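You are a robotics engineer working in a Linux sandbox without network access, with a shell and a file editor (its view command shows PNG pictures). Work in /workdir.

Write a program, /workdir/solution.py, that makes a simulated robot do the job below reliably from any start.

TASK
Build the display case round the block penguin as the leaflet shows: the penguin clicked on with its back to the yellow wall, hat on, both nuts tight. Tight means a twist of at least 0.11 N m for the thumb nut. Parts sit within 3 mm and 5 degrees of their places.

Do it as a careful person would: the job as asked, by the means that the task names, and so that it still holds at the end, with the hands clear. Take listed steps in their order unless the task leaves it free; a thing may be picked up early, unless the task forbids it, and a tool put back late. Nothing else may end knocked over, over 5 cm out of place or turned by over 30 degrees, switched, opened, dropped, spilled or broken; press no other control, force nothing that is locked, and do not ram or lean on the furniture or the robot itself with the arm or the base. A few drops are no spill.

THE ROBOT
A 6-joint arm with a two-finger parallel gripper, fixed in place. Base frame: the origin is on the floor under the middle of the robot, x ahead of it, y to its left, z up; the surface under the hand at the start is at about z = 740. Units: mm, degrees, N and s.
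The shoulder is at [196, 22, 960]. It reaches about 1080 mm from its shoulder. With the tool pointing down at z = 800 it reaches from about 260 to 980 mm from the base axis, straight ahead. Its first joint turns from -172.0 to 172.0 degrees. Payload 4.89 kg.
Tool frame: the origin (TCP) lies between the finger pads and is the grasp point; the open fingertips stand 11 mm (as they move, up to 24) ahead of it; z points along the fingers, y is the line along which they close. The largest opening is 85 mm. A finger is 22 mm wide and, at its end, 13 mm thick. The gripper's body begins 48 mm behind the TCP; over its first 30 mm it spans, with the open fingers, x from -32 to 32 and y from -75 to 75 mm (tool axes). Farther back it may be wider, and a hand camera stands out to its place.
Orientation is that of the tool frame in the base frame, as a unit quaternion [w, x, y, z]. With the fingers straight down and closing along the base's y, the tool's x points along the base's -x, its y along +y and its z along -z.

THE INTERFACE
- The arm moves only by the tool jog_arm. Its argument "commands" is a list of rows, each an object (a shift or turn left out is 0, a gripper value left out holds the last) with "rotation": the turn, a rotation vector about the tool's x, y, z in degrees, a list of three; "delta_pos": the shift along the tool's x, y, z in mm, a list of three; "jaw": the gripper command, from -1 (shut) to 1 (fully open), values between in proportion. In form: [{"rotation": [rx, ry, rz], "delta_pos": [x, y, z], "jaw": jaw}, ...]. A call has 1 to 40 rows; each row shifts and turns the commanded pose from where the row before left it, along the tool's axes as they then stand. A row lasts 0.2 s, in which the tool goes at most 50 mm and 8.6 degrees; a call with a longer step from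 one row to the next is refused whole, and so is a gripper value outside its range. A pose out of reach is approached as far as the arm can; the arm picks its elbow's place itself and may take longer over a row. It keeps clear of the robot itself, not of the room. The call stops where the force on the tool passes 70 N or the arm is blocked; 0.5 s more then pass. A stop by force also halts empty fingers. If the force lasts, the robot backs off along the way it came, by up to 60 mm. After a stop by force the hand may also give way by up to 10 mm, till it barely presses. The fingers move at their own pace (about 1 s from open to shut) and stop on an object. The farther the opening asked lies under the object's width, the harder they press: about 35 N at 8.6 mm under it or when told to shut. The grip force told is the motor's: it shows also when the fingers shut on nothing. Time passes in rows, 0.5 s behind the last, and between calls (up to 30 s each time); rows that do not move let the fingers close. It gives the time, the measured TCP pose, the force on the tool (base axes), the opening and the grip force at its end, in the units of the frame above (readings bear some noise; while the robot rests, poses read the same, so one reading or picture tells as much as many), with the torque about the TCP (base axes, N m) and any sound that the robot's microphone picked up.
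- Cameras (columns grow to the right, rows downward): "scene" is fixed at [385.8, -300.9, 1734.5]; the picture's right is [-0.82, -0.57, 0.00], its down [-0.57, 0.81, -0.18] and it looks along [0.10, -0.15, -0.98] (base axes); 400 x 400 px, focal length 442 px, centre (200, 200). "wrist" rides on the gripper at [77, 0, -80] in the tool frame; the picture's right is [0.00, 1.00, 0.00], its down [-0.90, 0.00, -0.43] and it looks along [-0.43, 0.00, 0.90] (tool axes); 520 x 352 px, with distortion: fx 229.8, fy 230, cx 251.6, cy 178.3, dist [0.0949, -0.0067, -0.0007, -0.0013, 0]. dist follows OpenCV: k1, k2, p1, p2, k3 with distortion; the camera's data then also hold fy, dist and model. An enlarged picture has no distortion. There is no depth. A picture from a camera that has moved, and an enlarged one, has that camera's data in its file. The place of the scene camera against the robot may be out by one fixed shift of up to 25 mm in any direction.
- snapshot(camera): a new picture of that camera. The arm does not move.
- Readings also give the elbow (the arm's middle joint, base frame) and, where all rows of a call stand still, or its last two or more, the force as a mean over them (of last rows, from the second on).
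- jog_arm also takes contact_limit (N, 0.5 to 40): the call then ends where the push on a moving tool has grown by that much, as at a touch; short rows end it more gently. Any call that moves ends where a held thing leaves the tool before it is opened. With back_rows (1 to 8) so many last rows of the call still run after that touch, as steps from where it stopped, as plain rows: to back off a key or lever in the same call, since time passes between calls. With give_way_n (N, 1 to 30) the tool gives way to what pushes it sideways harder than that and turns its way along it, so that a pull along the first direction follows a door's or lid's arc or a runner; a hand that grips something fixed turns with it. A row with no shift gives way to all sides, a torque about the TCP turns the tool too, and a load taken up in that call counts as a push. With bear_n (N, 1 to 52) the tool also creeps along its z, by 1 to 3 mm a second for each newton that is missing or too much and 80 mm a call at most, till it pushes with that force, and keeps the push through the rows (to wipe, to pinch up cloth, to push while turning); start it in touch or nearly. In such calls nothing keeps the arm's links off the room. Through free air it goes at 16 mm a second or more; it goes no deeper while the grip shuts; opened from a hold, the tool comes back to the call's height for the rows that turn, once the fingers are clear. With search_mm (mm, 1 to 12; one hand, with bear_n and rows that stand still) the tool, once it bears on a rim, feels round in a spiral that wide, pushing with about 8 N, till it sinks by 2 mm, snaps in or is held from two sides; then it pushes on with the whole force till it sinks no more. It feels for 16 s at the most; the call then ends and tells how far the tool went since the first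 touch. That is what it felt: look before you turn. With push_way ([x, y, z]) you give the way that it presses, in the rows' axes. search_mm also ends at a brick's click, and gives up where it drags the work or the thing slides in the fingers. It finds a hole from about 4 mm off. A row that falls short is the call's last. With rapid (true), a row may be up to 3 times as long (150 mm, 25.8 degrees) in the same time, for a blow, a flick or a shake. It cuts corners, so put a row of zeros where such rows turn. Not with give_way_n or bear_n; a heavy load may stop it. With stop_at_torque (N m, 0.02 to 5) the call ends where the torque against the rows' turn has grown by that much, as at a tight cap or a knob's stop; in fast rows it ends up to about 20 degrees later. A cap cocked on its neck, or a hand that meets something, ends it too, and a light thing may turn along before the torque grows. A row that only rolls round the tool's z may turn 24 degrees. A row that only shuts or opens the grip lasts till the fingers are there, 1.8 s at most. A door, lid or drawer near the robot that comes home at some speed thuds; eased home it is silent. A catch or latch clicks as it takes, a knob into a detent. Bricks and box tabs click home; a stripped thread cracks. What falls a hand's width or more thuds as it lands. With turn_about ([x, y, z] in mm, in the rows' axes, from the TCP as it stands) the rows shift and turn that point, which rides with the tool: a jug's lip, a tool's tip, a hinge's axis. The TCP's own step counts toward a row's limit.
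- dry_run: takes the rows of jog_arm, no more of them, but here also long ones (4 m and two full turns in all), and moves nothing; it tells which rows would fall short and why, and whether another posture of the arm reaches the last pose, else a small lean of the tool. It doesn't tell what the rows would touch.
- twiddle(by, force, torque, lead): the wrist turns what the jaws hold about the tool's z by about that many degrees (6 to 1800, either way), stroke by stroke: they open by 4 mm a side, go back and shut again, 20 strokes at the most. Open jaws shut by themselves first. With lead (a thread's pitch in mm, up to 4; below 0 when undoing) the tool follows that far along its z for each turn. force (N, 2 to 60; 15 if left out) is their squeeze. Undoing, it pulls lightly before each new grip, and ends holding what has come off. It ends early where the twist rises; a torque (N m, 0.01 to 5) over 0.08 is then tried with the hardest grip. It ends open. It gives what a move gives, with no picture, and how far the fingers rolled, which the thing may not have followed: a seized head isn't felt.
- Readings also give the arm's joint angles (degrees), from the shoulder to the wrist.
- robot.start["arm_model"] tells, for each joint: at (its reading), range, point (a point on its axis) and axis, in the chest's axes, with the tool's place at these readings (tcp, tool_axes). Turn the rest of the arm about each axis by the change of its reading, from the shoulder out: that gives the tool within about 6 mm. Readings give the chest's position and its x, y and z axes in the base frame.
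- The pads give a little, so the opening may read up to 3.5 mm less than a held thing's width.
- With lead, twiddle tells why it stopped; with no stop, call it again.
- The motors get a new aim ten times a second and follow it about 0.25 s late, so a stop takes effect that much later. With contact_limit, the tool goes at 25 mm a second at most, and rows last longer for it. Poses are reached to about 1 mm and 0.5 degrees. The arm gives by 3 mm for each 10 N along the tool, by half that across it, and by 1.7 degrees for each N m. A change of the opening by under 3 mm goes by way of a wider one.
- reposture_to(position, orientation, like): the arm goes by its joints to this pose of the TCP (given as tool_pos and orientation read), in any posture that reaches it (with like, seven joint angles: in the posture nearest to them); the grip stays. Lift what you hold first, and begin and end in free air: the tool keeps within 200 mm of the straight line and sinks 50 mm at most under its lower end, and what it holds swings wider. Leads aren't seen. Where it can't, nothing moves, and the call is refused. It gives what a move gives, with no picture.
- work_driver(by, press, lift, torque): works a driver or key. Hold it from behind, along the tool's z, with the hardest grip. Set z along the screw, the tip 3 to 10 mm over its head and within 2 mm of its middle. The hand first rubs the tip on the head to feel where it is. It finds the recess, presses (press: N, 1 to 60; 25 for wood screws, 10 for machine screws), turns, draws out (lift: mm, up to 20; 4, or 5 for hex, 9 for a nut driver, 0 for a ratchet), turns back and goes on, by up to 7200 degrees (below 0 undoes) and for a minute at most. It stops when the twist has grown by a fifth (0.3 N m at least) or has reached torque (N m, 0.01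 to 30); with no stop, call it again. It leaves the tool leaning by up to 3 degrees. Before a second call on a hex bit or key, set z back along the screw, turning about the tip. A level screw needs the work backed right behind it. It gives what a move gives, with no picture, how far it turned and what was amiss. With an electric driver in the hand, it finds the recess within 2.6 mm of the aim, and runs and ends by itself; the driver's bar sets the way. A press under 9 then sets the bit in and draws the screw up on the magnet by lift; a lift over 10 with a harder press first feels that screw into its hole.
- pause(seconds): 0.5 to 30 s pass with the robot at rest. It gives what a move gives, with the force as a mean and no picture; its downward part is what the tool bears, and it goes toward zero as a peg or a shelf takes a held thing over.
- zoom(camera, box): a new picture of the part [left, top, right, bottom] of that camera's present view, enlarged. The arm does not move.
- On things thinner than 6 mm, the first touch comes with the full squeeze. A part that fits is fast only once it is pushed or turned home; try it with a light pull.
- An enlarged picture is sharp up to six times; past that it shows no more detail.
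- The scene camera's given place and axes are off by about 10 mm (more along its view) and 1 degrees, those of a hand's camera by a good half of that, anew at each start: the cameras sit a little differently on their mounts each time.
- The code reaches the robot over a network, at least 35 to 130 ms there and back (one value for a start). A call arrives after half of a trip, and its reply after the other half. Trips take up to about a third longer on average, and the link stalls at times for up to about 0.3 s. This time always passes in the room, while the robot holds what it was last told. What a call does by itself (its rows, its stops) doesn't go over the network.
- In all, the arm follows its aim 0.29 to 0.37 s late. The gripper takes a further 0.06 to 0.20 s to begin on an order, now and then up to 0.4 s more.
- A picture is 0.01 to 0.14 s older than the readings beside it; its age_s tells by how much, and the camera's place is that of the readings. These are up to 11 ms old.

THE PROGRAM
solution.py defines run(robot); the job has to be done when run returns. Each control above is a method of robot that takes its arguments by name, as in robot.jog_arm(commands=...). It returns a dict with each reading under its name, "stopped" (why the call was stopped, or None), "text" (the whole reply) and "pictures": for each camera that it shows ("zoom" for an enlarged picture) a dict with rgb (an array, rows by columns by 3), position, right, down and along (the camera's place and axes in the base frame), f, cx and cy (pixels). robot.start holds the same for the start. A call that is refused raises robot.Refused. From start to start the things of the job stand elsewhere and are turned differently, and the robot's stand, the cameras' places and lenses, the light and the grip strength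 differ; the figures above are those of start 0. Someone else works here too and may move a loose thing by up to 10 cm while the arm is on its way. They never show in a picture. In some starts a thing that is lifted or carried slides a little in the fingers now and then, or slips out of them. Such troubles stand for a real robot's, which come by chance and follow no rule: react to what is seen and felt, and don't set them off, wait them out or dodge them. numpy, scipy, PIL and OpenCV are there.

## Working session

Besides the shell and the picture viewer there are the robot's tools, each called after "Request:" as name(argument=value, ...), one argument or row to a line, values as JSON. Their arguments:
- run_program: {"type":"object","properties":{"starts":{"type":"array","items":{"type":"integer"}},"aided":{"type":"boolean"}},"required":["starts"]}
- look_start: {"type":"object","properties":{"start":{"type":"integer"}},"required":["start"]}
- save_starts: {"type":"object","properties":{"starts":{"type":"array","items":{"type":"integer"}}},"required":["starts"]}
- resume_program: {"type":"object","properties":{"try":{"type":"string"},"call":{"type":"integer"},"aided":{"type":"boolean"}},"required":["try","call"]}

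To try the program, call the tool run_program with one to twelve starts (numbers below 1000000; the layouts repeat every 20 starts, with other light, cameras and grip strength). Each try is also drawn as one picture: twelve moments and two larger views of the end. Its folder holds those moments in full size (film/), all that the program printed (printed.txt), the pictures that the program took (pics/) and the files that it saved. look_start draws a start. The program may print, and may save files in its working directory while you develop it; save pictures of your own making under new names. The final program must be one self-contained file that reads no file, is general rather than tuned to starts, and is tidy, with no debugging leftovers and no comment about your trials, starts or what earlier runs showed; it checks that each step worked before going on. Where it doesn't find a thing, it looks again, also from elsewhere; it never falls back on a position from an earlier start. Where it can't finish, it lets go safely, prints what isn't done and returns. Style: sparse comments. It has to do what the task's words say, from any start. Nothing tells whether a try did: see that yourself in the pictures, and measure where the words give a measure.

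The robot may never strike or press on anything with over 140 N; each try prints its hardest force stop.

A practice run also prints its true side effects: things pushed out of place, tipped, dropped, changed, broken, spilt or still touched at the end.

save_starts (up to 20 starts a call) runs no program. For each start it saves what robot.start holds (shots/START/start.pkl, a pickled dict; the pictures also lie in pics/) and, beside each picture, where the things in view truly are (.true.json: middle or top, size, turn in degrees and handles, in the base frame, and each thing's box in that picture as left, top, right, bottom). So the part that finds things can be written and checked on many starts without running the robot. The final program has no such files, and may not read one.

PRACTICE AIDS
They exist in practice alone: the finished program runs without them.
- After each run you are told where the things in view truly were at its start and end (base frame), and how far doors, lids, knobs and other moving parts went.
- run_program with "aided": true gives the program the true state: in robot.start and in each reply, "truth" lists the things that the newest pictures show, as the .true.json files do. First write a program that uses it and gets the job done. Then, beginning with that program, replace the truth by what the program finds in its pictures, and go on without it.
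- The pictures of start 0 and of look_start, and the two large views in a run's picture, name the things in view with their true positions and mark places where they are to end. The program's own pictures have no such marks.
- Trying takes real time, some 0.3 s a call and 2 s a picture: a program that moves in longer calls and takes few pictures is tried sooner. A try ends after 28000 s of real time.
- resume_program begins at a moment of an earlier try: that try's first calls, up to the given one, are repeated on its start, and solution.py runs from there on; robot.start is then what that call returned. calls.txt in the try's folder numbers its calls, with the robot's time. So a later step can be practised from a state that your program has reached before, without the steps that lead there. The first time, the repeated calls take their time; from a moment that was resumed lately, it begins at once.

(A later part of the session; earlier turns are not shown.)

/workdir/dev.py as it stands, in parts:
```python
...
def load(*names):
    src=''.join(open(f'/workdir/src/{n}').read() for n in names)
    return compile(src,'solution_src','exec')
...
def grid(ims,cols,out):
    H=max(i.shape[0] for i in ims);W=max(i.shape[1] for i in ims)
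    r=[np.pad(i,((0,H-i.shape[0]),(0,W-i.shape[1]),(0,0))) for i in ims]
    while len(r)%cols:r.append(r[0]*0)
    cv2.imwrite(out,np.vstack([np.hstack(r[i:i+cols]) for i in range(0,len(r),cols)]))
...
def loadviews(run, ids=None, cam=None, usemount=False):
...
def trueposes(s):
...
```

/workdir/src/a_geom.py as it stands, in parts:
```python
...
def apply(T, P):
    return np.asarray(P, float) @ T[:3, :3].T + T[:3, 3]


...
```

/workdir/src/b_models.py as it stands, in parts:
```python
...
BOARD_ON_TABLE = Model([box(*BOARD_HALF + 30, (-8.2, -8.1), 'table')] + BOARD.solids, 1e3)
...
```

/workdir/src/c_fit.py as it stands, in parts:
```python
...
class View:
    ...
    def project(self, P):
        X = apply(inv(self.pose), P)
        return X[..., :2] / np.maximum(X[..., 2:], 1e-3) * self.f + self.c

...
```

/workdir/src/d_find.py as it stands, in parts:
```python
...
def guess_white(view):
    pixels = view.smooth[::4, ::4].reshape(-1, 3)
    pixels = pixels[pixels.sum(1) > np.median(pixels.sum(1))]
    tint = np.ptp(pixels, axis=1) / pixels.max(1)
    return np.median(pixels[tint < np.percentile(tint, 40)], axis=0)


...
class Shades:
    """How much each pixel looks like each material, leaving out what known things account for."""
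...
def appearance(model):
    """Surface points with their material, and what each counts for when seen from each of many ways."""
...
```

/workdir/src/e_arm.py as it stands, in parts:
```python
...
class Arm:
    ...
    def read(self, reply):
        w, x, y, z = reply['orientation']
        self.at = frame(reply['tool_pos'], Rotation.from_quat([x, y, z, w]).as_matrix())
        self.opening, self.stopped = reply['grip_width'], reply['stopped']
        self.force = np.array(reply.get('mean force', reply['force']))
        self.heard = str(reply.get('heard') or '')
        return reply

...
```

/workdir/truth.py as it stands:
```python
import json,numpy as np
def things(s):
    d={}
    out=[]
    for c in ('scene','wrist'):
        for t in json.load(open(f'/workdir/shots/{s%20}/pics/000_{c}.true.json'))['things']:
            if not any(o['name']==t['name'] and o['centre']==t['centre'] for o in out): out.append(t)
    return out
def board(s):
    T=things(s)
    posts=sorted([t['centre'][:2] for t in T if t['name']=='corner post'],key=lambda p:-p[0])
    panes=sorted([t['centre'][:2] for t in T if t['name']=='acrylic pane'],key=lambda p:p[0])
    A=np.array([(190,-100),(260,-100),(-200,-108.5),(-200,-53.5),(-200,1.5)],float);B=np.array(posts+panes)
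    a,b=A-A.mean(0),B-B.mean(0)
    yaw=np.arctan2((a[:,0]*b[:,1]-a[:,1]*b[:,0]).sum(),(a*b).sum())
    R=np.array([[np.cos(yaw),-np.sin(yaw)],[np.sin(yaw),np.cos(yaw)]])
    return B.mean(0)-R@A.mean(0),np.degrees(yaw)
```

```bash
cd /workdir; ls src_old; cat t_setup.py t3.py t4.py | head -330
```

```text
a_geom.py
b_models.py
c_fit.py
e_arm.py
def setup(robot):
    st = dict(robot.pause(seconds=0.5))
    st['arm_model'] = {'point': [[60.0, 0.0, 0.0]], 'axis': [[0.0, 0.0, 1.0], [0.9873, 0.159, 0.0]], 'tcp': [258.2, -387.9, 61.5]}
    st['pictures'] = robot.snapshot(camera='wrist')['pictures']
    robot.start = st
    j = J(robot)
    j.cam.stated = np.array([[0.00024096368560847284, -0.9018784561369192, -0.4319898057739192, 77.4], [0.9999996508476396, 0.0005629768476256078, -0.000617544870588875, 0.0999999999999659], [0.0008001506735429601, -0.4319895061377709, 0.9018782769009037, -78.49999999999989], [0.0, 0.0, 0.0, 1.0]])
    j.cam.mount = np.array([[0.0019628789563806213, -0.9007660465066784, -0.43430021479033437, 74.02699468071089], [0.9999746611665832, 0.004739904642141308, -0.005311339638909785, 0.4604866686903428], [0.006842816012362645, -0.4342787846127316, 0.9007525260049556, -68.4660151973946], [0.0, 0.0, 0.0, 1.0]])
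    j.P = shift(463.43, -407.34, 746.16) @ turn(z=132.54)
    return j
def setup(robot):
    st = dict(robot.pause(seconds=0.5))
    st['arm_model'] = {'point': [[60.0, 0.0, 0.0]], 'axis': [[0.0, 0.0, 1.0], [0.9873, 0.159, 0.0]], 'tcp': [258.2, -387.9, 61.5]}
    st['pictures'] = robot.snapshot(camera='wrist')['pictures']
    robot.start = st
    j = J(robot)
    j.cam.stated = np.array([[0.00024096368560847284, -0.9018784561369192, -0.4319898057739192, 77.4], [0.9999996508476396, 0.0005629768476256078, -0.000617544870588875, 0.0999999999999659], [0.0008001506735429601, -0.4319895061377709, 0.9018782769009037, -78.49999999999989], [0.0, 0.0, 0.0, 1.0]])
    j.cam.mount = np.array([[0.0019628789563806213, -0.9007660465066784, -0.43430021479033437, 74.02699468071089], [0.9999746611665832, 0.004739904642141308, -0.005311339638909785, 0.4604866686903428], [0.006842816012362645, -0.4342787846127316, 0.9007525260049556, -68.4660151973946], [0.0, 0.0, 0.0, 1.0]])
    j.P = shift(463.43, -407.34, 746.16) @ turn(z=132.54)
    return j
def run(robot):
    j = setup(robot); a = j.arm; zb = 746.16
    flat = [2, 2, 0, 0, 0, 2]
    T = shift(644.15, -295.42, zb) @ turn(z=-135.3)
    H = j.pick(PANE, T, j.grasp(T, [0, 180], 65, 3), 3, [1, 1, 0, 1.5, 0, .3], 35)
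    H, goal = j.hover(PANE, H, shift(0, -CORNER, BASE), 100, (0, 180))
    z = j.lower(H, goal, -90, 6, 2)
    if z > 95: return
    z = j.lower(H, goal, 3, 12, 5)
    j.release(PANE, H, goal, 3)
    T = shift(361, -682, zb) @ turn(z=-147)
    H = j.pick(LID, T, j.grasp(T, [0, 90, 180, 270], 8, 26), 26, flat, 25)
    H, goal = j.hover(LID, H, shift(z=POST_TOP), ROD_TOP - POST_TOP, (0, 90, 180, 270))
    z = j.lower(H, goal, 3, 8, 2)
    if z > 4: return
    j.release(LID, H, goal, 26)
    for T, x in zip((shift(337, -440, zb), shift(370, -326, zb - 8)), (-CORNER, CORNER)):
        H = j.pick(NUT, T, j.grasp(T, np.arange(0, 360, 15), 2.5, 22), 22, [2, 2, 0, 0, 0, 0], 25)
        H, goal = j.hover(NUT, H, shift(x, -CORNER, POST_TOP + LID_THICK), ROD_TOP - POST_TOP - LID_THICK, np.arange(0, 360, 15))
        j.lower(H, goal, 3, 4, 1)
        for k in range(4):
            a.read(robot.twiddle(by=1080, force=15, torque=0.15, lead=1.0)); a.aim = a.at.copy()
            note(a.reply['text'].replace('\n', '; '), P6(inv(goal) @ a.at @ H))
            j.cam.shoot(apply(goal, NUT.corners), 15)
            if 'twist' in a.reply['text']: break
        j.release(NUT, H, goal, 22)
def capture(j, H, goal, entry, offs, depth=6, limit=6):
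    a = j.arm
    for dx, dy, rz in offs:
        g = goal @ shift(dx, dy) @ turn(z=rz)
        a.move(raised(g, entry + 2.5) @ inv(H), step=5, settle=4)
        e = inv(goal) @ a.at @ H
        a.move(raised(g, entry - depth) @ inv(H), step=2, contact_limit=limit)
        f = inv(goal) @ a.at @ H
        print('CAP cmd', dx, dy, rz, 'before', e[:2, 3], round(yaw_of(e), 1), 'after', f[:2, 3], 'z %.1f' % (f[2, 3] - entry), 'F', a.force, 'IN' if f[2, 3] < entry - depth + 2 else '')
        a.move(raised(a.aim, entry + 3 - f[2, 3]), step=5, settle=0)
def run(robot):
    j = setup(robot); a = j.arm
    goal = j.P @ shift(0, -CORNER, BASE)
    H = inv(a.at) @ raised(goal, 102) @ shift(-.58, -1.31, -.71)
    H, v = j.inhand(PANE, H, ground=None)
    capture(j, H, goal, 100, [(x, 0, 0) for x in np.arange(-3, 3.1, .5)] + [(0, y, 0) for y in np.arange(-2.5, 2.6, .5)] + [(0, 0, r) for r in (-3,-2,-1,1,2,3)])
    H, v = j.inhand(PANE, H, ground=None)
```

View /workdir/start0/pics/000_scene.png

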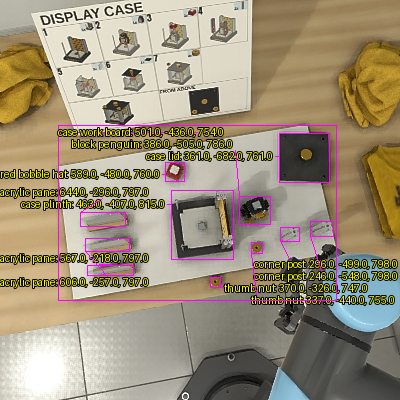

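```bash
cd /workdir; cat solution.py | tail -40; cat m.py; ls runs/015_start20 runs/009_start0 | head -120
```

```text
        cv2.circle(im, tuple(np.rint(((u + .5) * 1.5 - .5) * 8).astype(int)), 7, (0, 255, 0) if k else (255, 0, 255), -1, cv2.LINE_AA, 3)
    cv2.putText(im, text, (3, im.shape[0] - 6), 0, 0.5, (0, 0, 255), 1)
    return im
_fit = fit_edges
def fit_edges(model, T, views, sigma, reach=3.0, pivot=np.eye(4), others=(), ground='board', **kw):
    f = _fit(model, T, views, sigma, reach, pivot, others, ground, **kw)
    name = ([k for k, v in globals().items() if v is model] + ['model'])[0]
    DBG['n'] += 1
    D = inv(pivot) @ inv(T) @ f.T @ pivot
    note('fit%03d' % DBG['n'], name, 'views', [getattr(v, 'id', 0) for v in views], 'share %.2f n %d' % (f.share, f.count), 'd', np.r_[D[:3, 3], rotvec(D)], 'at', f.T[:3, 3], 'yaw %.2f tilt %.2f' % (yaw_of(f.T), tilt_of(f.T)))
    cv2.imwrite('f%03d_%s.jpg' % (DBG['n'], name), _overlay(model, f.T, views[-1], others, ground, '%s %.2f %d' % (name, f.share, f.count)), [1, 88])
    return f
_shoot = Camera.shoot
def shoot(self, *a, **k):
    v = _shoot(self, *a, **k)
    DBG['views'] += 1; v.id = DBG['views']
    pickle.dump(dict(rgb=v.rgb.astype(np.uint8), f=v.f, c=v.c, S=v.stated, opening=v.opening, on_hand=self.on_hand, error=self.error, at=self.arm.at, truth=DBG['truth']), open('v%03d.pkl' % v.id, 'wb'))
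    return v
Camera.shoot = shoot
class Spy:
    def __init__(s, r):
        s.r = r; s.start = r.start; s.Refused = r.Refused; DBG['truth'] = r.start.get('truth'); DBG['calls'] = 0
    def __getattr__(s, k):
        def call(**kw):
            d = getattr(s.r, k)(**kw)
            DBG['calls'] += 1; DBG['t'] = d.get('t', DBG['t'])
            if d.get('truth'): DBG['truth'] = d['truth']
            extra = {a: b for a, b in d.items() if not a.startswith('stopped') and a not in ('stopped', 'text', 't', 'tool_pos', 'orientation', 'force', 'torque', 'grip_width', 'grip_force', 'joint angles', 'elbow', "joints allow a turn about the tool's z of", 'chest position', 'chest axes', 'truth', 'pictures', 'mean force')}
            opts = {a: b for a, b in kw.items() if a != 'commands'}
            if 'tool_pos' in d and (opts or d['stopped'] or extra or np.linalg.norm(d['force']) > 4):
                note('   ', k, opts, '->', (d['stopped'] or '-')[:60].replace('the force on the tool changed by as much ', 'TOUCH '), d['tool_pos'], 'F', d.get('mean force', d['force']), 'M', d['torque'], 'w', d['grip_width'], d['grip_force'], extra or '')
            return d
        return call
_run = run
def run(robot):
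    t = time.process_time()
    try:
        _run(Spy(robot))
    finally:
        print('cpu', time.process_time() - t)
import sys,cv2,numpy as np,glob
out,cols,sc=sys.argv[1],int(sys.argv[2]),float(sys.argv[3])
ims=[cv2.imread(f) for f in sys.argv[4:]]
H=max(i.shape[0] for i in ims);W=max(i.shape[1] for i in ims)
r=[]
for f,i in zip(sys.argv[4:],ims):
    c=np.zeros((H,W,3),np.uint8);c[:i.shape[0],:i.shape[1]]=i
    c=cv2.resize(c,None,fx=sc,fy=sc,interpolation=cv2.INTER_CUBIC if sc>1 else cv2.INTER_AREA)
    cv2.putText(c,'/'.join(f.split('/')[-2:])[-28:-4],(3,12),0,0.45,(255,0,255),1);r.append(c)
while len(r)%cols: r.append(r[0]*0)
cv2.imwrite(out,np.vstack([np.hstack(r[i:i+cols]) for i in range(0,len(r),cols)]))
runs/009_start0:
calls.txt
f001_PANE.jpg
f002_PANE.jpg
f003_PANE.jpg
f004_PLINTH.jpg
f005_PANE.jpg
f006_LID.jpg
f007_LID.jpg
f008_LID.jpg
f009_PLINTH.jpg
f010_LID.jpg
f011_NUT.jpg
f012_NUT.jpg
f013_NUT.jpg
f014_PLINTH.jpg
f015_NUT.jpg
f016_NUT.jpg
f017_NUT.jpg
f018_NUT.jpg
f019_PLINTH.jpg
f020_NUT.jpg
film
film.png
pics
printed.txt
solution.py
v001.pkl
v002.pkl
v003.pkl
v004.pkl
v005.pkl
v006.pkl
v007.pkl
v008.pkl
v009.pkl
v010.pkl
v011.pkl
v012.pkl
v013.pkl
v014.pkl
v015.pkl
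v016.pkl
v017.pkl
v018.pkl
v019.pkl
v020.pkl
v021.pkl
v022.pkl

runs/015_start20:
calls.txt
film
film.png
pics
printed.txt
solution.py
v001.pkl
v002.pkl
v003.pkl
v004.pkl
```

```bash
cd /workdir; cat t_j.py t1.py; cat runs/009_start0/printed.txt | cut -c1-260 | tail -32
```

```text
def truth(name):
    return [t for t in DBG['truth0'] if t['name'].endswith(name)]
class J:
    def __init__(s, robot):
        s.arm = Arm(robot); s.cam = Camera(robot, s.arm); s.robot = robot; s.placed = []
    def travel(s, goal, low=0, jaw=None):
        a = s.arm; z = 915 + low
        up = raised(a.aim, max(0, z - a.aim[2, 3])); over = raised(goal, max(0, z - goal[2, 3]))
        return a.move(up, over, goal, jaw=jaw, step=35)
    def grasp(s, T, heads, tipz, width):
        Gs = [turn(z=h) @ shift(z=tipz + tip_reach(width)) @ DOWN for h in heads]
        return min(Gs, key=lambda G: abs(s.arm.wrist_angle(T @ G)))
    def pick(s, model, T, G, width, sigma, lift, others=()):
        a = s.arm
        s.travel(T @ G @ shift(z=-45), 25, jaw=width + 20)
        v = s.cam.shoot(apply(T, model.corners))
        T = fit_edges(model, T, [v], sigma, 4, others=others).T
        a.move(T @ G @ shift(z=-10), T @ G, step=10)
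        note('at grasp', P6(inv(T @ G) @ a.at))
        a.grip(0); note('grip', a.opening, a.squeeze, a.force)
        H = inv(a.at) @ T
        a.move(raised(a.aim, lift), step=10); note('lifted', a.opening, a.force)
        return s.inhand(model, H)[0]
    def inhand(s, model, H, extra=np.zeros((0, 3)), ground='board', others=()):
        v = s.cam.shoot(np.vstack([apply(s.arm.at @ H, model.corners), extra]))
        f = fit_edges(model, v.hand @ H, [v], [2, .7, 1.5, 1, 3, 1.5], 3, inv(H) @ shift(z=12), ground=ground, others=others)
        H = inv(v.hand) @ f.T; note('H', P6(H @ DOWN))
        return H, v
    def align(s, H, goal):
        a = s.arm
        a.move(goal @ inv(H), step=10)
        note('align', P6(inv(goal) @ a.at @ H))
    def hover(s, model, H, local, entry, syms=(0,)):
        a = s.arm
        local = min([local @ turn(z=k) for k in syms], key=lambda L: abs(a.wrist_angle(s.P @ L @ inv(H))))
        s.travel(raised(s.P @ local, entry + 8) @ inv(H), H[2, 3])
        H, v = s.inhand(model, H, apply(s.P, PLINTH.corners) if model is PENGUIN else apply(s.P @ local, [[-20, -20, entry - 20], [20, 20, entry - 20]]), None)
        fit_edges(PLINTH, s.P, [v], [1, 1, 0, 0, 0, 1], 1.5, others=[(model, v.hand @ H)] + s.placed)
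        goal = s.P @ local
        s.align(H, raised(goal, entry + 2))
        return H, goal
    def lower(s, H, goal, over, limit, step=4):
        a = s.arm
        a.move(raised(goal, -over) @ inv(H), step=step, contact_limit=limit)
        note('lowered', P6(inv(goal) @ a.at @ H), a.force)
        return (inv(goal) @ a.at @ H)[2, 3]
    def release(s, model, H, goal, width, lift=40):
        a = s.arm
        a.move(raised(a.aim, max(0, a.force[2] * 0.25)), step=3); note('eased', a.force)
        a.grip(width + 12); a.move(raised(a.aim, lift), step=15)
        v = s.cam.shoot(apply(goal, model.corners))
        f = fit_edges(model, goal, [v], [1, 1, 2, 1, 1, 2], 3, others=[(PLINTH, s.P)] + s.placed, ground=None)
        s.placed.append((model, goal))

def truth(name):
    return [t for t in DBG['truth0'] if t['name'].endswith(name)]
class J:
    def __init__(s, robot):
        s.arm = Arm(robot); s.cam = Camera(robot, s.arm); s.robot = robot; s.placed = []
    def travel(s, goal, low=0, jaw=None):
        a = s.arm; z = 915 + low
        up = raised(a.aim, max(0, z - a.aim[2, 3])); over = raised(goal, max(0, z - goal[2, 3]))
        return a.move(up, over, goal, jaw=jaw, step=35)
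    def grasp(s, T, heads, tipz, width):
        Gs = [turn(z=h) @ shift(z=tipz + tip_reach(width)) @ DOWN for h in heads]
        return min(Gs, key=lambda G: abs(s.arm.wrist_angle(T @ G)))
    def pick(s, model, T, G, width, sigma, lift, others=()):
        a = s.arm
        s.travel(T @ G @ shift(z=-45), 25, jaw=width + 20)
        v = s.cam.shoot(apply(T, model.corners))
        T = fit_edges(model, T, [v], sigma, 4, others=others).T
        a.move(T @ G @ shift(z=-10), T @ G, step=10)
        note('at grasp', P6(inv(T @ G) @ a.at))
        a.grip(0); note('grip', a.opening, a.squeeze, a.force)
        H = inv(a.at) @ T
        a.move(raised(a.aim, lift), step=10); note('lifted', a.opening, a.force)
        return s.inhand(model, H)[0]
    def inhand(s, model, H, extra=np.zeros((0, 3)), ground='board', others=()):
        v = s.cam.shoot(np.vstack([apply(s.arm.at @ H, model.corners), extra]))
        f = fit_edges(model, v.hand @ H, [v], [2, .7, 1.5, 1, 3, 1.5], 3, inv(H) @ shift(z=12), ground=ground, others=others)
        H = inv(v.hand) @ f.T; note('H', P6(H @ DOWN))
        return H, v
    def align(s, H, goal):
        a = s.arm
        a.move(goal @ inv(H), step=10)
        note('align', P6(inv(goal) @ a.at @ H))
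    def hover(s, model, H, local, entry, syms=(0,)):
        a = s.arm
        local = min([local @ turn(z=k) for k in syms], key=lambda L: abs(a.wrist_angle(s.P @ L @ inv(H))))
        s.travel(raised(s.P @ local, entry + 8) @ inv(H), H[2, 3])
        H, v = s.inhand(model, H, apply(s.P, PLINTH.corners) if model is PENGUIN else apply(s.P @ local, [[-20, -20, entry - 20], [20, 20, entry - 20]]), None)
        fit_edges(PLINTH, s.P, [v], [1, 1, 0, 0, 0, 1], 1.5, others=[(model, v.hand @ H)] + s.placed)
        goal = s.P @ local
        s.align(H, raised(goal, entry + 2))
        return H, goal
    def lower(s, H, goal, over, limit, step=4):
        a = s.arm
        a.move(raised(goal, -over) @ inv(H), step=step, contact_limit=limit)
        note('lowered', P6(inv(goal) @ a.at @ H), a.force)
        return (inv(goal) @ a.at @ H)[2, 3]
    def release(s, model, H, goal, width, lift=40):
        a = s.arm
        a.move(raised(a.aim, max(0, a.force[2] * 0.25)), step=3); note('eased', a.force)
        a.grip(width + 12); a.move(raised(a.aim, lift), step=15)
        v = s.cam.shoot(apply(goal, model.corners))
        f = fit_edges(model, goal, [v], [1, 1, 2, 1, 1, 2], 3, others=[(PLINTH, s.P)] + s.placed, ground=None)
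        s.placed.append((model, goal))
def run(robot):
    DBG['truth0'] = robot.start['truth']
    j = J(robot); a = j.arm; cam = j.cam
    def T0(t, z=None): return frame([*t['centre'][:2], t['foot_top_z'][0]], rot([0, 0, t['yaw']]))
    j.P = T0(truth('plinth')[0]); vs = []
    for h, p, d in ((-170, 0, 250), (-90, -25, 230), (-10, 10, 250), (70, -10, 230)):
        j.travel(cam.pose_for(apply(j.P, [0, 0, 60]), d, h, p), 30)
        vs.append(cam.shoot(apply(j.P, PLINTH.corners), 12))
    j.P = fit_edges(PLINTH, j.P, vs, [3, 3, 2, 0, 0, 3], 10, calibrate=True).T
    j.P = fit_edges(PLINTH, j.P, vs, [3, 3, 2, 0, 0, 3], 3, calibrate=True).T
    note('mount', P6(inv(cam.stated) @ cam.mount)); zb = j.P[2, 3]
    def T1(t): return frame([*t['centre'][:2], t['foot_top_z'][0] - 748 + zb], rot([0, 0, t['yaw']]))
    flat = [2, 2, 0, 0, 0, 2]
    T = T1(truth('penguin')[0]) @ shift(y=4)
    H = j.pick(PENGUIN, T, j.grasp(T, [90], 46, 32), 32, flat, 25)
    H, goal = j.hover(PENGUIN, H, shift(z=FLOOR), PEG)
    j.lower(H, goal, 3, 6, 2); j.lower(H, goal, 10, 25, 2)
    j.release(PENGUIN, H, goal, 32, 60)
    T = T1(truth('hat')[0])
    H = j.pick(HAT, T, j.grasp(T, [0, 90, 180, 270], 3, 32), 32, flat, 25)
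    H, goal = j.hover(HAT, H, shift(z=FLOOR + HEAD), PEG, (0, 90, 180, 270))
    j.lower(H, goal, 3, 6, 2); j.lower(H, goal, 10, 25, 2)
    j.release(HAT, H, goal, 32)
    for t, x in zip(truth('post'), (-CORNER, CORNER)):
        T = T1(t)
        H = j.pick(POST, T, j.grasp(T, [0, 90, 180, 270], 75, 18), 18, [1, 1, 0, .5, .5, 2], 45)
        H, goal = j.hover(POST, H, shift(x, -CORNER, BASE), ROD_TOP - BASE, (0, 90, 180, 270))
        z = j.lower(H, goal, -105, 6, 2)
        if z > 110: return
        j.lower(H, goal, 3, 12, 5)
        j.release(POST, H, goal, 18)
    for t, L in zip(truth('pane'), (shift(-CORNER, 0, BASE) @ turn(z=90), shift(CORNER, 0, BASE) @ turn(z=90), shift(0, -CORNER, BASE))):
        T = frame([*t['centre'][:2], zb + 49.5], rot([0, 0, t['yaw']])) @ shift(z=-49.5)
        H = j.pick(PANE, T, j.grasp(T, [0, 180], 77, 3), 3, [1, 1, 0, 1.5, 0, 1], 35)
        H, goal = j.hover(PANE, H, L, 100, (0, 180))
        z = j.lower(H, goal, -90, 6, 2)
        if z > 95:
            a.move(a.aim, settle=3, bear_n=10, search_mm=2); note('searched', P6(inv(goal) @ a.at @ H), a.reply['text'])
        z = j.lower(H, goal, 3, 12, 5)
        if z > 50: return
        j.release(PANE, H, goal, 3)
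    T = T1(truth('lid')[0])
    H = j.pick(LID, T, j.grasp(T, [0, 90, 180, 270], 8, 26), 26, flat, 25)
    H, goal = j.hover(LID, H, shift(z=POST_TOP), ROD_TOP - POST_TOP, (0, 90, 180, 270))
    j.lower(H, goal, 3, 8, 2)
    j.release(LID, H, goal, 26)
    for t, x in zip(truth('nut'), (-CORNER, CORNER)):
        T = T1(t)
        H = j.pick(NUT, T, j.grasp(T, np.arange(0, 360, 15), 2.5, 22), 22, [2, 2, 0, 0, 0, 0], 25)
        H, goal = j.hover(NUT, H, shift(x, -CORNER, POST_TOP + LID_THICK), ROD_TOP - POST_TOP - LID_THICK, np.arange(0, 360, 15))
        j.lower(H, goal, 3, 4, 1)
        for k in range(4):
            a.read(robot.twiddle(by=1080, force=15, torque=0.15, lead=1.0)); a.aim = a.at.copy()
            note(a.reply['text'].replace('\n', '; '), P6(inv(goal) @ a.at @ H))
            if 'twist' in a.reply['text']: break
        j.release(NUT, H, goal, 22)
[ 41 262s] lowered p=[ 0.28 -0.15 10.84] r=[0.2  0.04 0.11] [ 0.5  0.8 -0.4]
[ 42 325s]     twiddle {'by': 1080, 'force': 15, 'torque': 0.15, 'lead': 1.0} -> - [528.8, -410.6, 905.4] F [-0.05, -0.03, 0.13] M [-0.01, 0.02, 0.0] w 33.9 0.0 {'fingers rolled': 1060.0, 'strokes': 7}
[ 42 325s] t: 324.7; tool_pos: [528.8, -410.6, 905.4]; orientation: [-0.011, 0.971, -0.239, -0.008]; force: [-0.9, 0.0, 0.5]; mean force: [-0.05, -0.03, 0.13]; torque: [-0.01, 0.02, 0.0]; grip_width: 33.9; grip_force: 0.0; joint angles: [-53.7, 24.4, 0.0, 95.7
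[ 44 386s]     twiddle {'by': 1080, 'force': 15, 'torque': 0.15, 'lead': 1.0} -> - [528.6, -410.6, 904.5] F [-0.16, 0.01, -0.02] M [0.01, 0.03, 0.0] w 33.8 0.1 {'fingers rolled': 900.0, 'strokes': 6}
[ 44 386s] t: 385.8; tool_pos: [528.6, -410.6, 904.5]; orientation: [-0.016, 0.972, -0.236, -0.003]; force: [-0.2, 1.1, -0.1]; mean force: [-0.16, 0.01, -0.02]; torque: [0.01, 0.03, 0.0]; grip_width: 33.8; grip_force: 0.1; joint angles: [-54.1, 24.4, 0.0, 96.0
[ 46 430s]     twiddle {'by': 1080, 'force': 15, 'torque': 0.15, 'lead': 1.0} -> the twist at the wrist rose to the torque asked for [528.5, -410.3, 904.6] F [-0.02, -0.13, -0.08] M [0.03, 0.0, 0.02] w 32.5 0.0 {'fingers rolled': 361.0, 'strokes': 5}
[ 46 430s] t: 430.5; tool_pos: [528.5, -410.3, 904.6]; orientation: [-0.011, 0.355, 0.935, 0.015]; force: [0.7, 0.6, -0.1]; mean force: [-0.02, -0.13, -0.08]; torque: [0.03, 0.0, 0.02]; grip_width: 32.5; grip_force: 0.0; joint angles: [-53.9, 24.6, 0.0, 95.5, 
[ 48 432s] eased [ 0.06 -0.32 -0.43]
[ 51 435s] fit015 NUT views [15] share 0.90 n 72 d [ 0.43  0.18  0.65  0.02 -0.1  -0.05] at [ 528.72 -409.77  871.81] yaw 27.49 tilt 0.10
[ 53 438s] fit016 NUT views [16] share 0.69 n 75 d [-0.03  0.01  0.   -0.   -0.   -0.  ] at [ 369.97 -325.99  738.16] yaw -0.00 tilt 0.00
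[ 54 441s]     jog_arm {} -> - [370.7, -326.6, 769.4] F [-1.09, 2.75, 12.22] M [0.14, -0.34, 0.08] w 42.6 1.5 
[ 54 441s] at grasp p=[-0.89  0.33 -4.34] r=[-0.84 -0.31 -0.41]
[ 55 443s]     jog_arm {} -> - [372.8, -325.2, 771.6] F [5.53, 7.41, 17.34] M [0.23, -0.38, 0.16] w 21.3 34.6 
[ 55 443s] grip 21.3 34.6 [ 5.53  7.41 17.34]
[ 56 444s] lifted 21.3 [-0.11 -0.18 -0.41]
[ 57 444s] fit017 NUT views [17] share 0.10 n 8 d [-1.63  0.61 -1.01 -0.25 -0.81 -0.01] at [ 367.93 -329.11  758.73] yaw -0.37 tilt 0.88
[ 57 444s] H p=[-0.89 -2.83 32.38] r=[  1.03   0.21 -59.33]
[ 59 448s] fit018 NUT views [18] share 0.67 n 43 d [ 2.3   2.29  0.51 -1.06 -1.75 -0.1 ] at [ 467.12 -339.86  890.09] yaw -1.96 tilt 2.00
[ 59 448s] H p=[ 0.78 -0.16 32.9 ] r=[  0.97  -1.93 -59.41]
[ 59 448s] fit019 PLINTH views [18] share 0.93 n 14 d [ 0.06  0.33  0.   -0.    0.    0.17] at [ 463.14 -407.52  746.16] yaw 132.71 tilt 0.00
[ 60 449s] align p=[-0.73 -0.46  0.2 ] r=[0.17 0.17 0.39]
[ 61 452s]     jog_arm {'contact_limit': 4} -> stopped in row 10: TOUCH  [467.2, -344.2, 909.2] F [-0.3, 0.5, -0.2] M [-0.01, -0.01, 0.01] w 21.3 35.2 
[ 61 452s] lowered p=[-0.25 -0.14  5.2 ] r=[0.17 0.17 0.39] [-0.3  0.5 -0.2]
[ 62 515s]     twiddle {'by': 1080, 'force': 15, 'torque': 0.15, 'lead': 1.0} -> - [466.6, -343.1, 907.8] F [-0.01, 0.0, -0.05] M [-0.02, -0.03, -0.02] w 32.5 0.0 {'fingers rolled': 1040.0, 'strokes': 7}
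[ 62 515s] t: 515.1; tool_pos: [466.6, -343.1, 907.8]; orientation: [-0.014, 0.981, -0.194, -0.012]; force: [0.1, 0.3, -0.3]; mean force: [-0.01, 0.0, -0.05]; torque: [-0.02, -0.03, -0.02]; grip_width: 32.5; grip_force: 0.0; joint angles: [-54.8, 13.5, 0.0, 11
[ 64 577s]     twiddle {'by': 1080, 'force': 15, 'torque': 0.15, 'lead': 1.0} -> - [466.5, -343.4, 907.5] F [-0.04, -0.33, 0.18] M [-0.01, 0.0, 0.01] w 32.5 0.0 {'fingers rolled': 900.0, 'strokes': 6}
[ 64 577s] t: 576.6; tool_pos: [466.5, -343.4, 907.5]; orientation: [-0.021, 0.981, -0.194, -0.006]; force: [-0.9, 0.0, -0.5]; mean force: [-0.04, -0.33, 0.18]; torque: [-0.01, 0.0, 0.01]; grip_width: 32.5; grip_force: 0.0; joint angles: [-55.4, 13.4, 0.0, 110
[ 66 612s]     twiddle {'by': 1080, 'force': 15, 'torque': 0.15, 'lead': 1.0} -> the twist at the wrist rose to the torque asked for [466.3, -342.9, 907.7] F [0.07, 0.04, -0.16] M [0.02, -0.04, 0.01] w 32.5 0.1 {'fingers rolled': 239.0, 'strokes': 4}
[ 66 612s] t: 612.0; tool_pos: [466.3, -342.9, 907.7]; orientation: [-0.013, 0.386, 0.922, 0.016]; force: [0.3, 0.9, -0.5]; mean force: [0.07, 0.04, -0.16]; torque: [0.02, -0.04, 0.01]; grip_width: 32.5; grip_force: 0.1; joint angles: [-55.1, 13.4, 0.0, 110.7,
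[ 68 613s] eased [ 0.41 -0.3   0.03]
[ 71 617s] fit020 NUT views [22] share 0.80 n 86 d [ 0.02  0.19  0.96 -0.18 -0.13 -0.06] at [ 466.26 -342.16  872.12] yaw -2.52 tilt 0.22
cpu 3.1123846659999996
```

```bash
cd /workdir; export OMP_NUM_THREADS=1; cat > e7.py <<'E'
exec(open('dev.py').read())
ims=[]
for s in (20,22,26,27):
    vs=loadviews(f'015_start{s}')
    ims.append(vs[0].rgb[:,:,::-1].astype(np.uint8)); ims.append(vs[2].rgb[:,:,::-1].astype(np.uint8))
    print(vs[0].rgb.shape,vs[0].f)
grid(ims,2,'v/a.png')
E
python3 e7.py
```

```text
(353, 520, 3) 251.1
(353, 520, 3) 251.1
(353, 520, 3) 251.1
(353, 520, 3) 251.1
```

View /workdir/v/a.png

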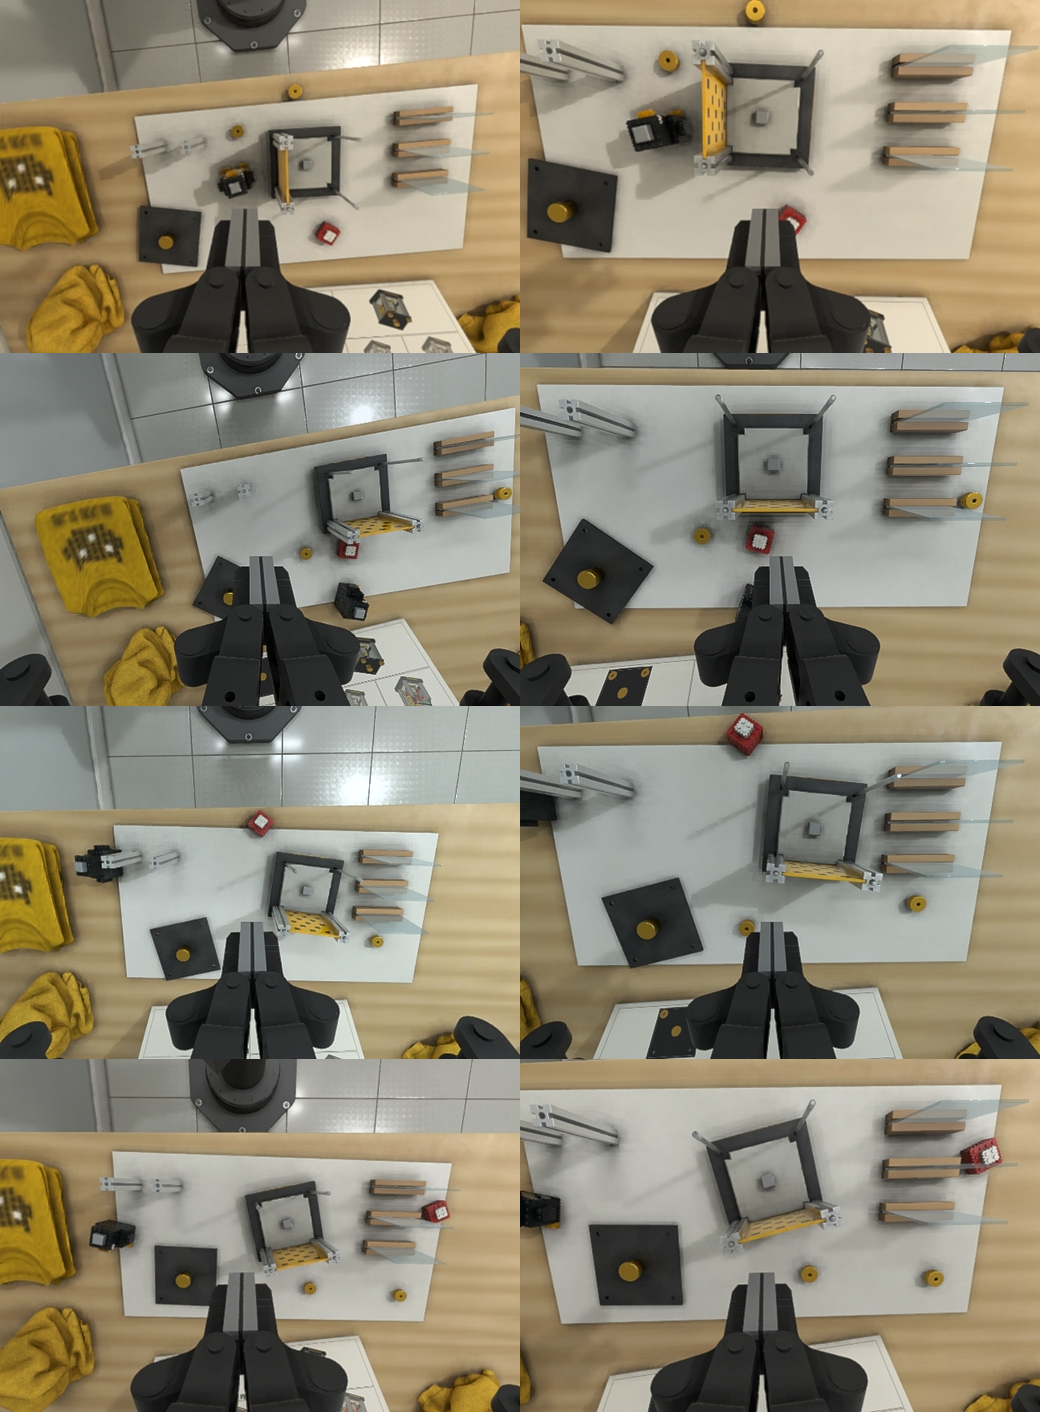

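```bash
cd /workdir; export OMP_NUM_THREADS=1; cat > e7.py <<'E'
exec(open('dev.py').read())
ims=[]
for s in (20,26):
    vs=loadviews(f'015_start{s}');tp,B0=trueposes(s)
    W=guess_white(vs[0]);sh=Shades(vs[0],W)
    im=(np.dstack([sh.maps[4],sh.maps[3],sh.maps[1]])*sh.open[...,None]*200).astype(np.uint8)
    pts,shade,main,ways,weights=appearance(BOARD_ON_TABLE)
    w=weights[-1]
    print([(k,(shade==k).sum(),w[shade==k].sum()) for k in np.unique(shade)],main)
    for p,k,x in zip(vs[0].project(apply(B0,pts)),shade,w):
        if x>0: cv2.circle(im,tuple(p.astype(int)),2,(255,255,255) if k==3 else (255,0,255),-1)
    ims.append(im)
grid(ims,2,'v/a.png')
E
python3 e7.py
```

```text
[(np.int64(3), np.int64(250), np.float32(9.811937)), (np.int64(4), np.int64(141), np.float32(6.4762607))] 3
[(np.int64(3), np.int64(250), np.float32(9.811937)), (np.int64(4), np.int64(141), np.float32(6.4762607))] 3
```

View /workdir/v/a.png

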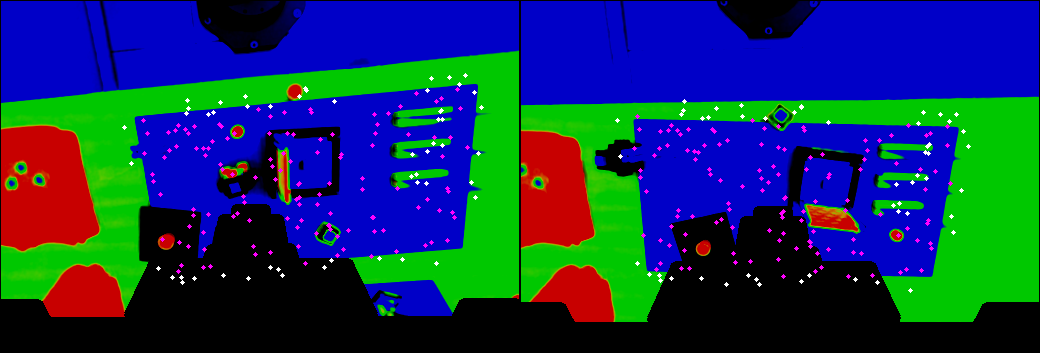

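```bash
cd /workdir; grep -n "def run" -A22 runs/015_start20/solution.py | head -40; grep -n "def run" -A25 runs/008_start2/solution.py | head -34; python3 -c "
import pickle
d=pickle.load(open('shots/3/start.pkl','rb'));print(d.keys());print(d['arm_model']);print(d['text'])"; cat e4.py | head -40
```

```text
552:def run(robot):
553-    a = Arm(robot); cam = Camera(robot, a)
554-    print('roll', a.roll(a.at), robot.start['joint angles'])
555-    pl = [t for t in robot.start['truth'] if t['name'] == 'case plinth'][0]['centre'][:2]
556-    _, b, yaw = min(BOARDS, key=lambda r: np.hypot(*(np.array(r[0]) - pl)))
557-    B = shift(*b, 748) @ turn(z=yaw)
558-    s = robot.start['pictures']['scene']
559-    C = s['position'] + s['along'] * (740 - s['position'][2]) / s['along'][2]
560-    h = np.degrees(np.arctan2(C[1], C[0]))
561-    a.move(cam.pose_for(C, 480, h, -14), opening=0); cam.shoot()
562-    for x in (-200, 0, 200):
563-        a.move(cam.pose_for(apply(B, [x, 30, 0]), 350, yaw + 90, -14)); cam.shoot()
564-    print('roll', a.roll(a.at), a.reply['joint angles'] if hasattr(a, 'reply') else robot.pause(seconds=.5)['joint angles'])
565-
566-
567-# ======== debug hooks
568-import pickle, time
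569-np.set_printoptions(precision=2, suppress=True, linewidth=200)
570-DBG = dict(n=0, views=0, truth=None, t=0)
571-def P6(T):
572-    return 'p=%s r=%s' % (T[:3, 3], rotvec(T))
573-def note(*a):
574-    print('[%3d %.0fs]' % (DBG.get('calls', 0), DBG['t']), *a)
--
613:def run(robot):
614-    t = time.process_time()
615-    try:
616-        _run(Spy(robot))
617-    finally:
618-        print('cpu', time.process_time() - t)
583:def run(robot):
584-    DBG['truth0'] = robot.start['truth']
585-    j = J(robot); a = j.arm; cam = j.cam
586-    t = truth('plinth')[0]
587-    j.P = frame([*t['centre'][:2], t['foot_top_z'][0]], rot([0, 0, t['yaw']]))
588-    c = apply(j.P, [0, 0, 60]); h0 = np.degrees(np.arctan2(c[1], c[0]))
589-    for h, p, d, off in ((-150, 0, 230, (0, 0)), (-150, -25, 220, (0, 0)), (-90, -25, 230, (0, 90)), (-90, -25, 230, (0, -90)), (-90, 20, 260, (0, 0)), (-30, 0, 210, (0, 0)),
590-                         (0, 25, 260, (0, 0)), (0, -28, 220, (0, 0)), (0, 0, 240, (0, 100)), (0, 0, 240, (0, -100)), (60, 0, 330, (0, 0)), (90, -25, 220, (0, 0)), (90, 20, 260, (0, 0)), (135, 0, 220, (0, 0))):
591-        T = cam.pose_for(c, d, h0 + h, p) @ shift(*off)
592-        if T[2, 3] < 925: T = raised(T, 925 - T[2, 3])
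593-        if not a.reaches(T): continue
594-        j.travel(T, 10)
595-        cam.shoot(apply(j.P, PLINTH.corners), 10)
596-    for box_ in ([0, 0, 520, 352], [5, 3, 515, 349]):
597-        try:
598-            d = robot.zoom(camera='wrist', box=box_); print(d['text'], {k: v for k, v in d['pictures']['zoom'].items() if k != 'rgb'})
599-        except robot.Refused as e: print(e)
600-
601-
602-# ======== debug hooks
603-import pickle, time
604-np.set_printoptions(precision=2, suppress=True, linewidth=200)
605-DBG = dict(n=0, views=0, truth=None, t=0)
606-def P6(T):
607-    return 'p=%s r=%s' % (T[:3, 3], rotvec(T))
608-def note(*a):
--
648:def run(robot):
649-    t = time.process_time()
650-    try:
651-        _run(Spy(robot))
652-    finally:
653-        print('cpu', time.process_time() - t)
dict_keys(['stopped', 'text', 't', 'tool_pos', 'orientation', 'force', 'torque', 'grip_width', 'grip_force', 'joint angles', 'elbow', 'chest position', 'chest axes', 'pictures', 'arm_model'])
{'at': [-56.65, -0.41, 0.0, 95.56, 95.15, 90.0, -56.65], 'range': [[-170.0, 170.0], [-95.0, 112.0], [0.0, 0.0], [2.0, 164.0], [-66.0, 273.0], [-170.0, 170.0], [-175.0, 175.0]], 'point': [[60.0, 0.0, 0.0], [175.3, 75.9, 0.0], [175.3, 75.9, 0.0], [64.2, 6.4, 425.0], [278.8, -319.7, 389.8], [384.9, -249.9, 389.8], [439.9, -333.5, 289.8]], 'axis': [[0.0, 0.0, 1.0], [0.8353, 0.5498, 0.0], [0.0, 0.0, 0.0], [0.8353, 0.5498, 0.0], [-0.8353, -0.5498, 0.0], [-0.5498, 0.8353, 0.0], [0.0, 0.0, -1.0]], 'slides': [False, False, False, False, False, False, False], 'tcp': [439.9, -333.4, 147.8], 'tool_axes': [[-1.0, 0.0, 0.0], [0.0, 1.0, 0.0], [0.0, 0.0, -1.0]]}
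t: 0.0
tool_pos: [440.0, -333.4, 1107.7]
orientation: [0.0, 0.0, 1.0, 0.0]
force: [-1.0, -0.2, 0.3]
torque: [-0.03, -0.03, 0.01]
grip_width: 85.2
grip_force: 0.0
joint angles: [-56.6, -0.4, 0.0, 95.6, 95.2, 90.0, -56.6]
elbow: [66.0, 5.1, 1385.6]
chest position: [-0.0, -0.2, 959.9]
chest axes: [[1.0, 0.0, 0.0], [0.0, 1.0, 0.0], [0.0, 0.0, 1.0]]
def run(robot):
    a = Arm(robot)
    a.go([460,-400,950], down(-45))
    a.take(robot.jog_arm(commands=[{}]*3))
    def rep(tag):
        v = R0.T @ (a.p - p0); r = Rot.from_matrix(R0.T @ a.R).as_rotvec(degrees=True)
        print(tag, np.round(v,1), np.round(r,2), a.d['joint angles'])
    for ax in range(3):
        p0, R0 = a.p, a.R; c = 0
        for s in [0.25]*12 + [-0.25]*12:
            v = [0,0,0]; v[ax] = s; c += s
            a.take(robot.jog_arm(commands=[dict(delta_pos=v), {}])); rep(f'ax{ax} {c:.2f}')
    for ax in (1,2):
        p0, R0 = a.p, a.R; c = 0
        for s in [0.15]*7 + [-0.15]*7:
            v = [0,0,0]; v[ax] = s; c += s
            a.take(robot.jog_arm(commands=[dict(rotation=v), {}])); rep(f'rot{ax} {c:.2f}')
    p0, R0 = a.p, a.R; c = 0
    for s in [0]*4+[0.25]*8:
        c += s
        a.take(robot.jog_arm(commands=[dict(delta_pos=[s,0,-8]), {}, dict(delta_pos=[0,0,8]), {}, {}])); rep(f'hop {c:.2f}')
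    p0, R0 = a.p, a.R; c = 0
    for s in range(12):
        a.take(robot.jog_arm(commands=[dict(delta_pos=[0,0,1.]), {}])); rep(f'z {s+1}')
    for s in range(6):
        a.take(robot.jog_arm(commands=[dict(delta_pos=[0,0,1.])]*5, contact_limit=5)); rep(f'zc {s+1}')
```

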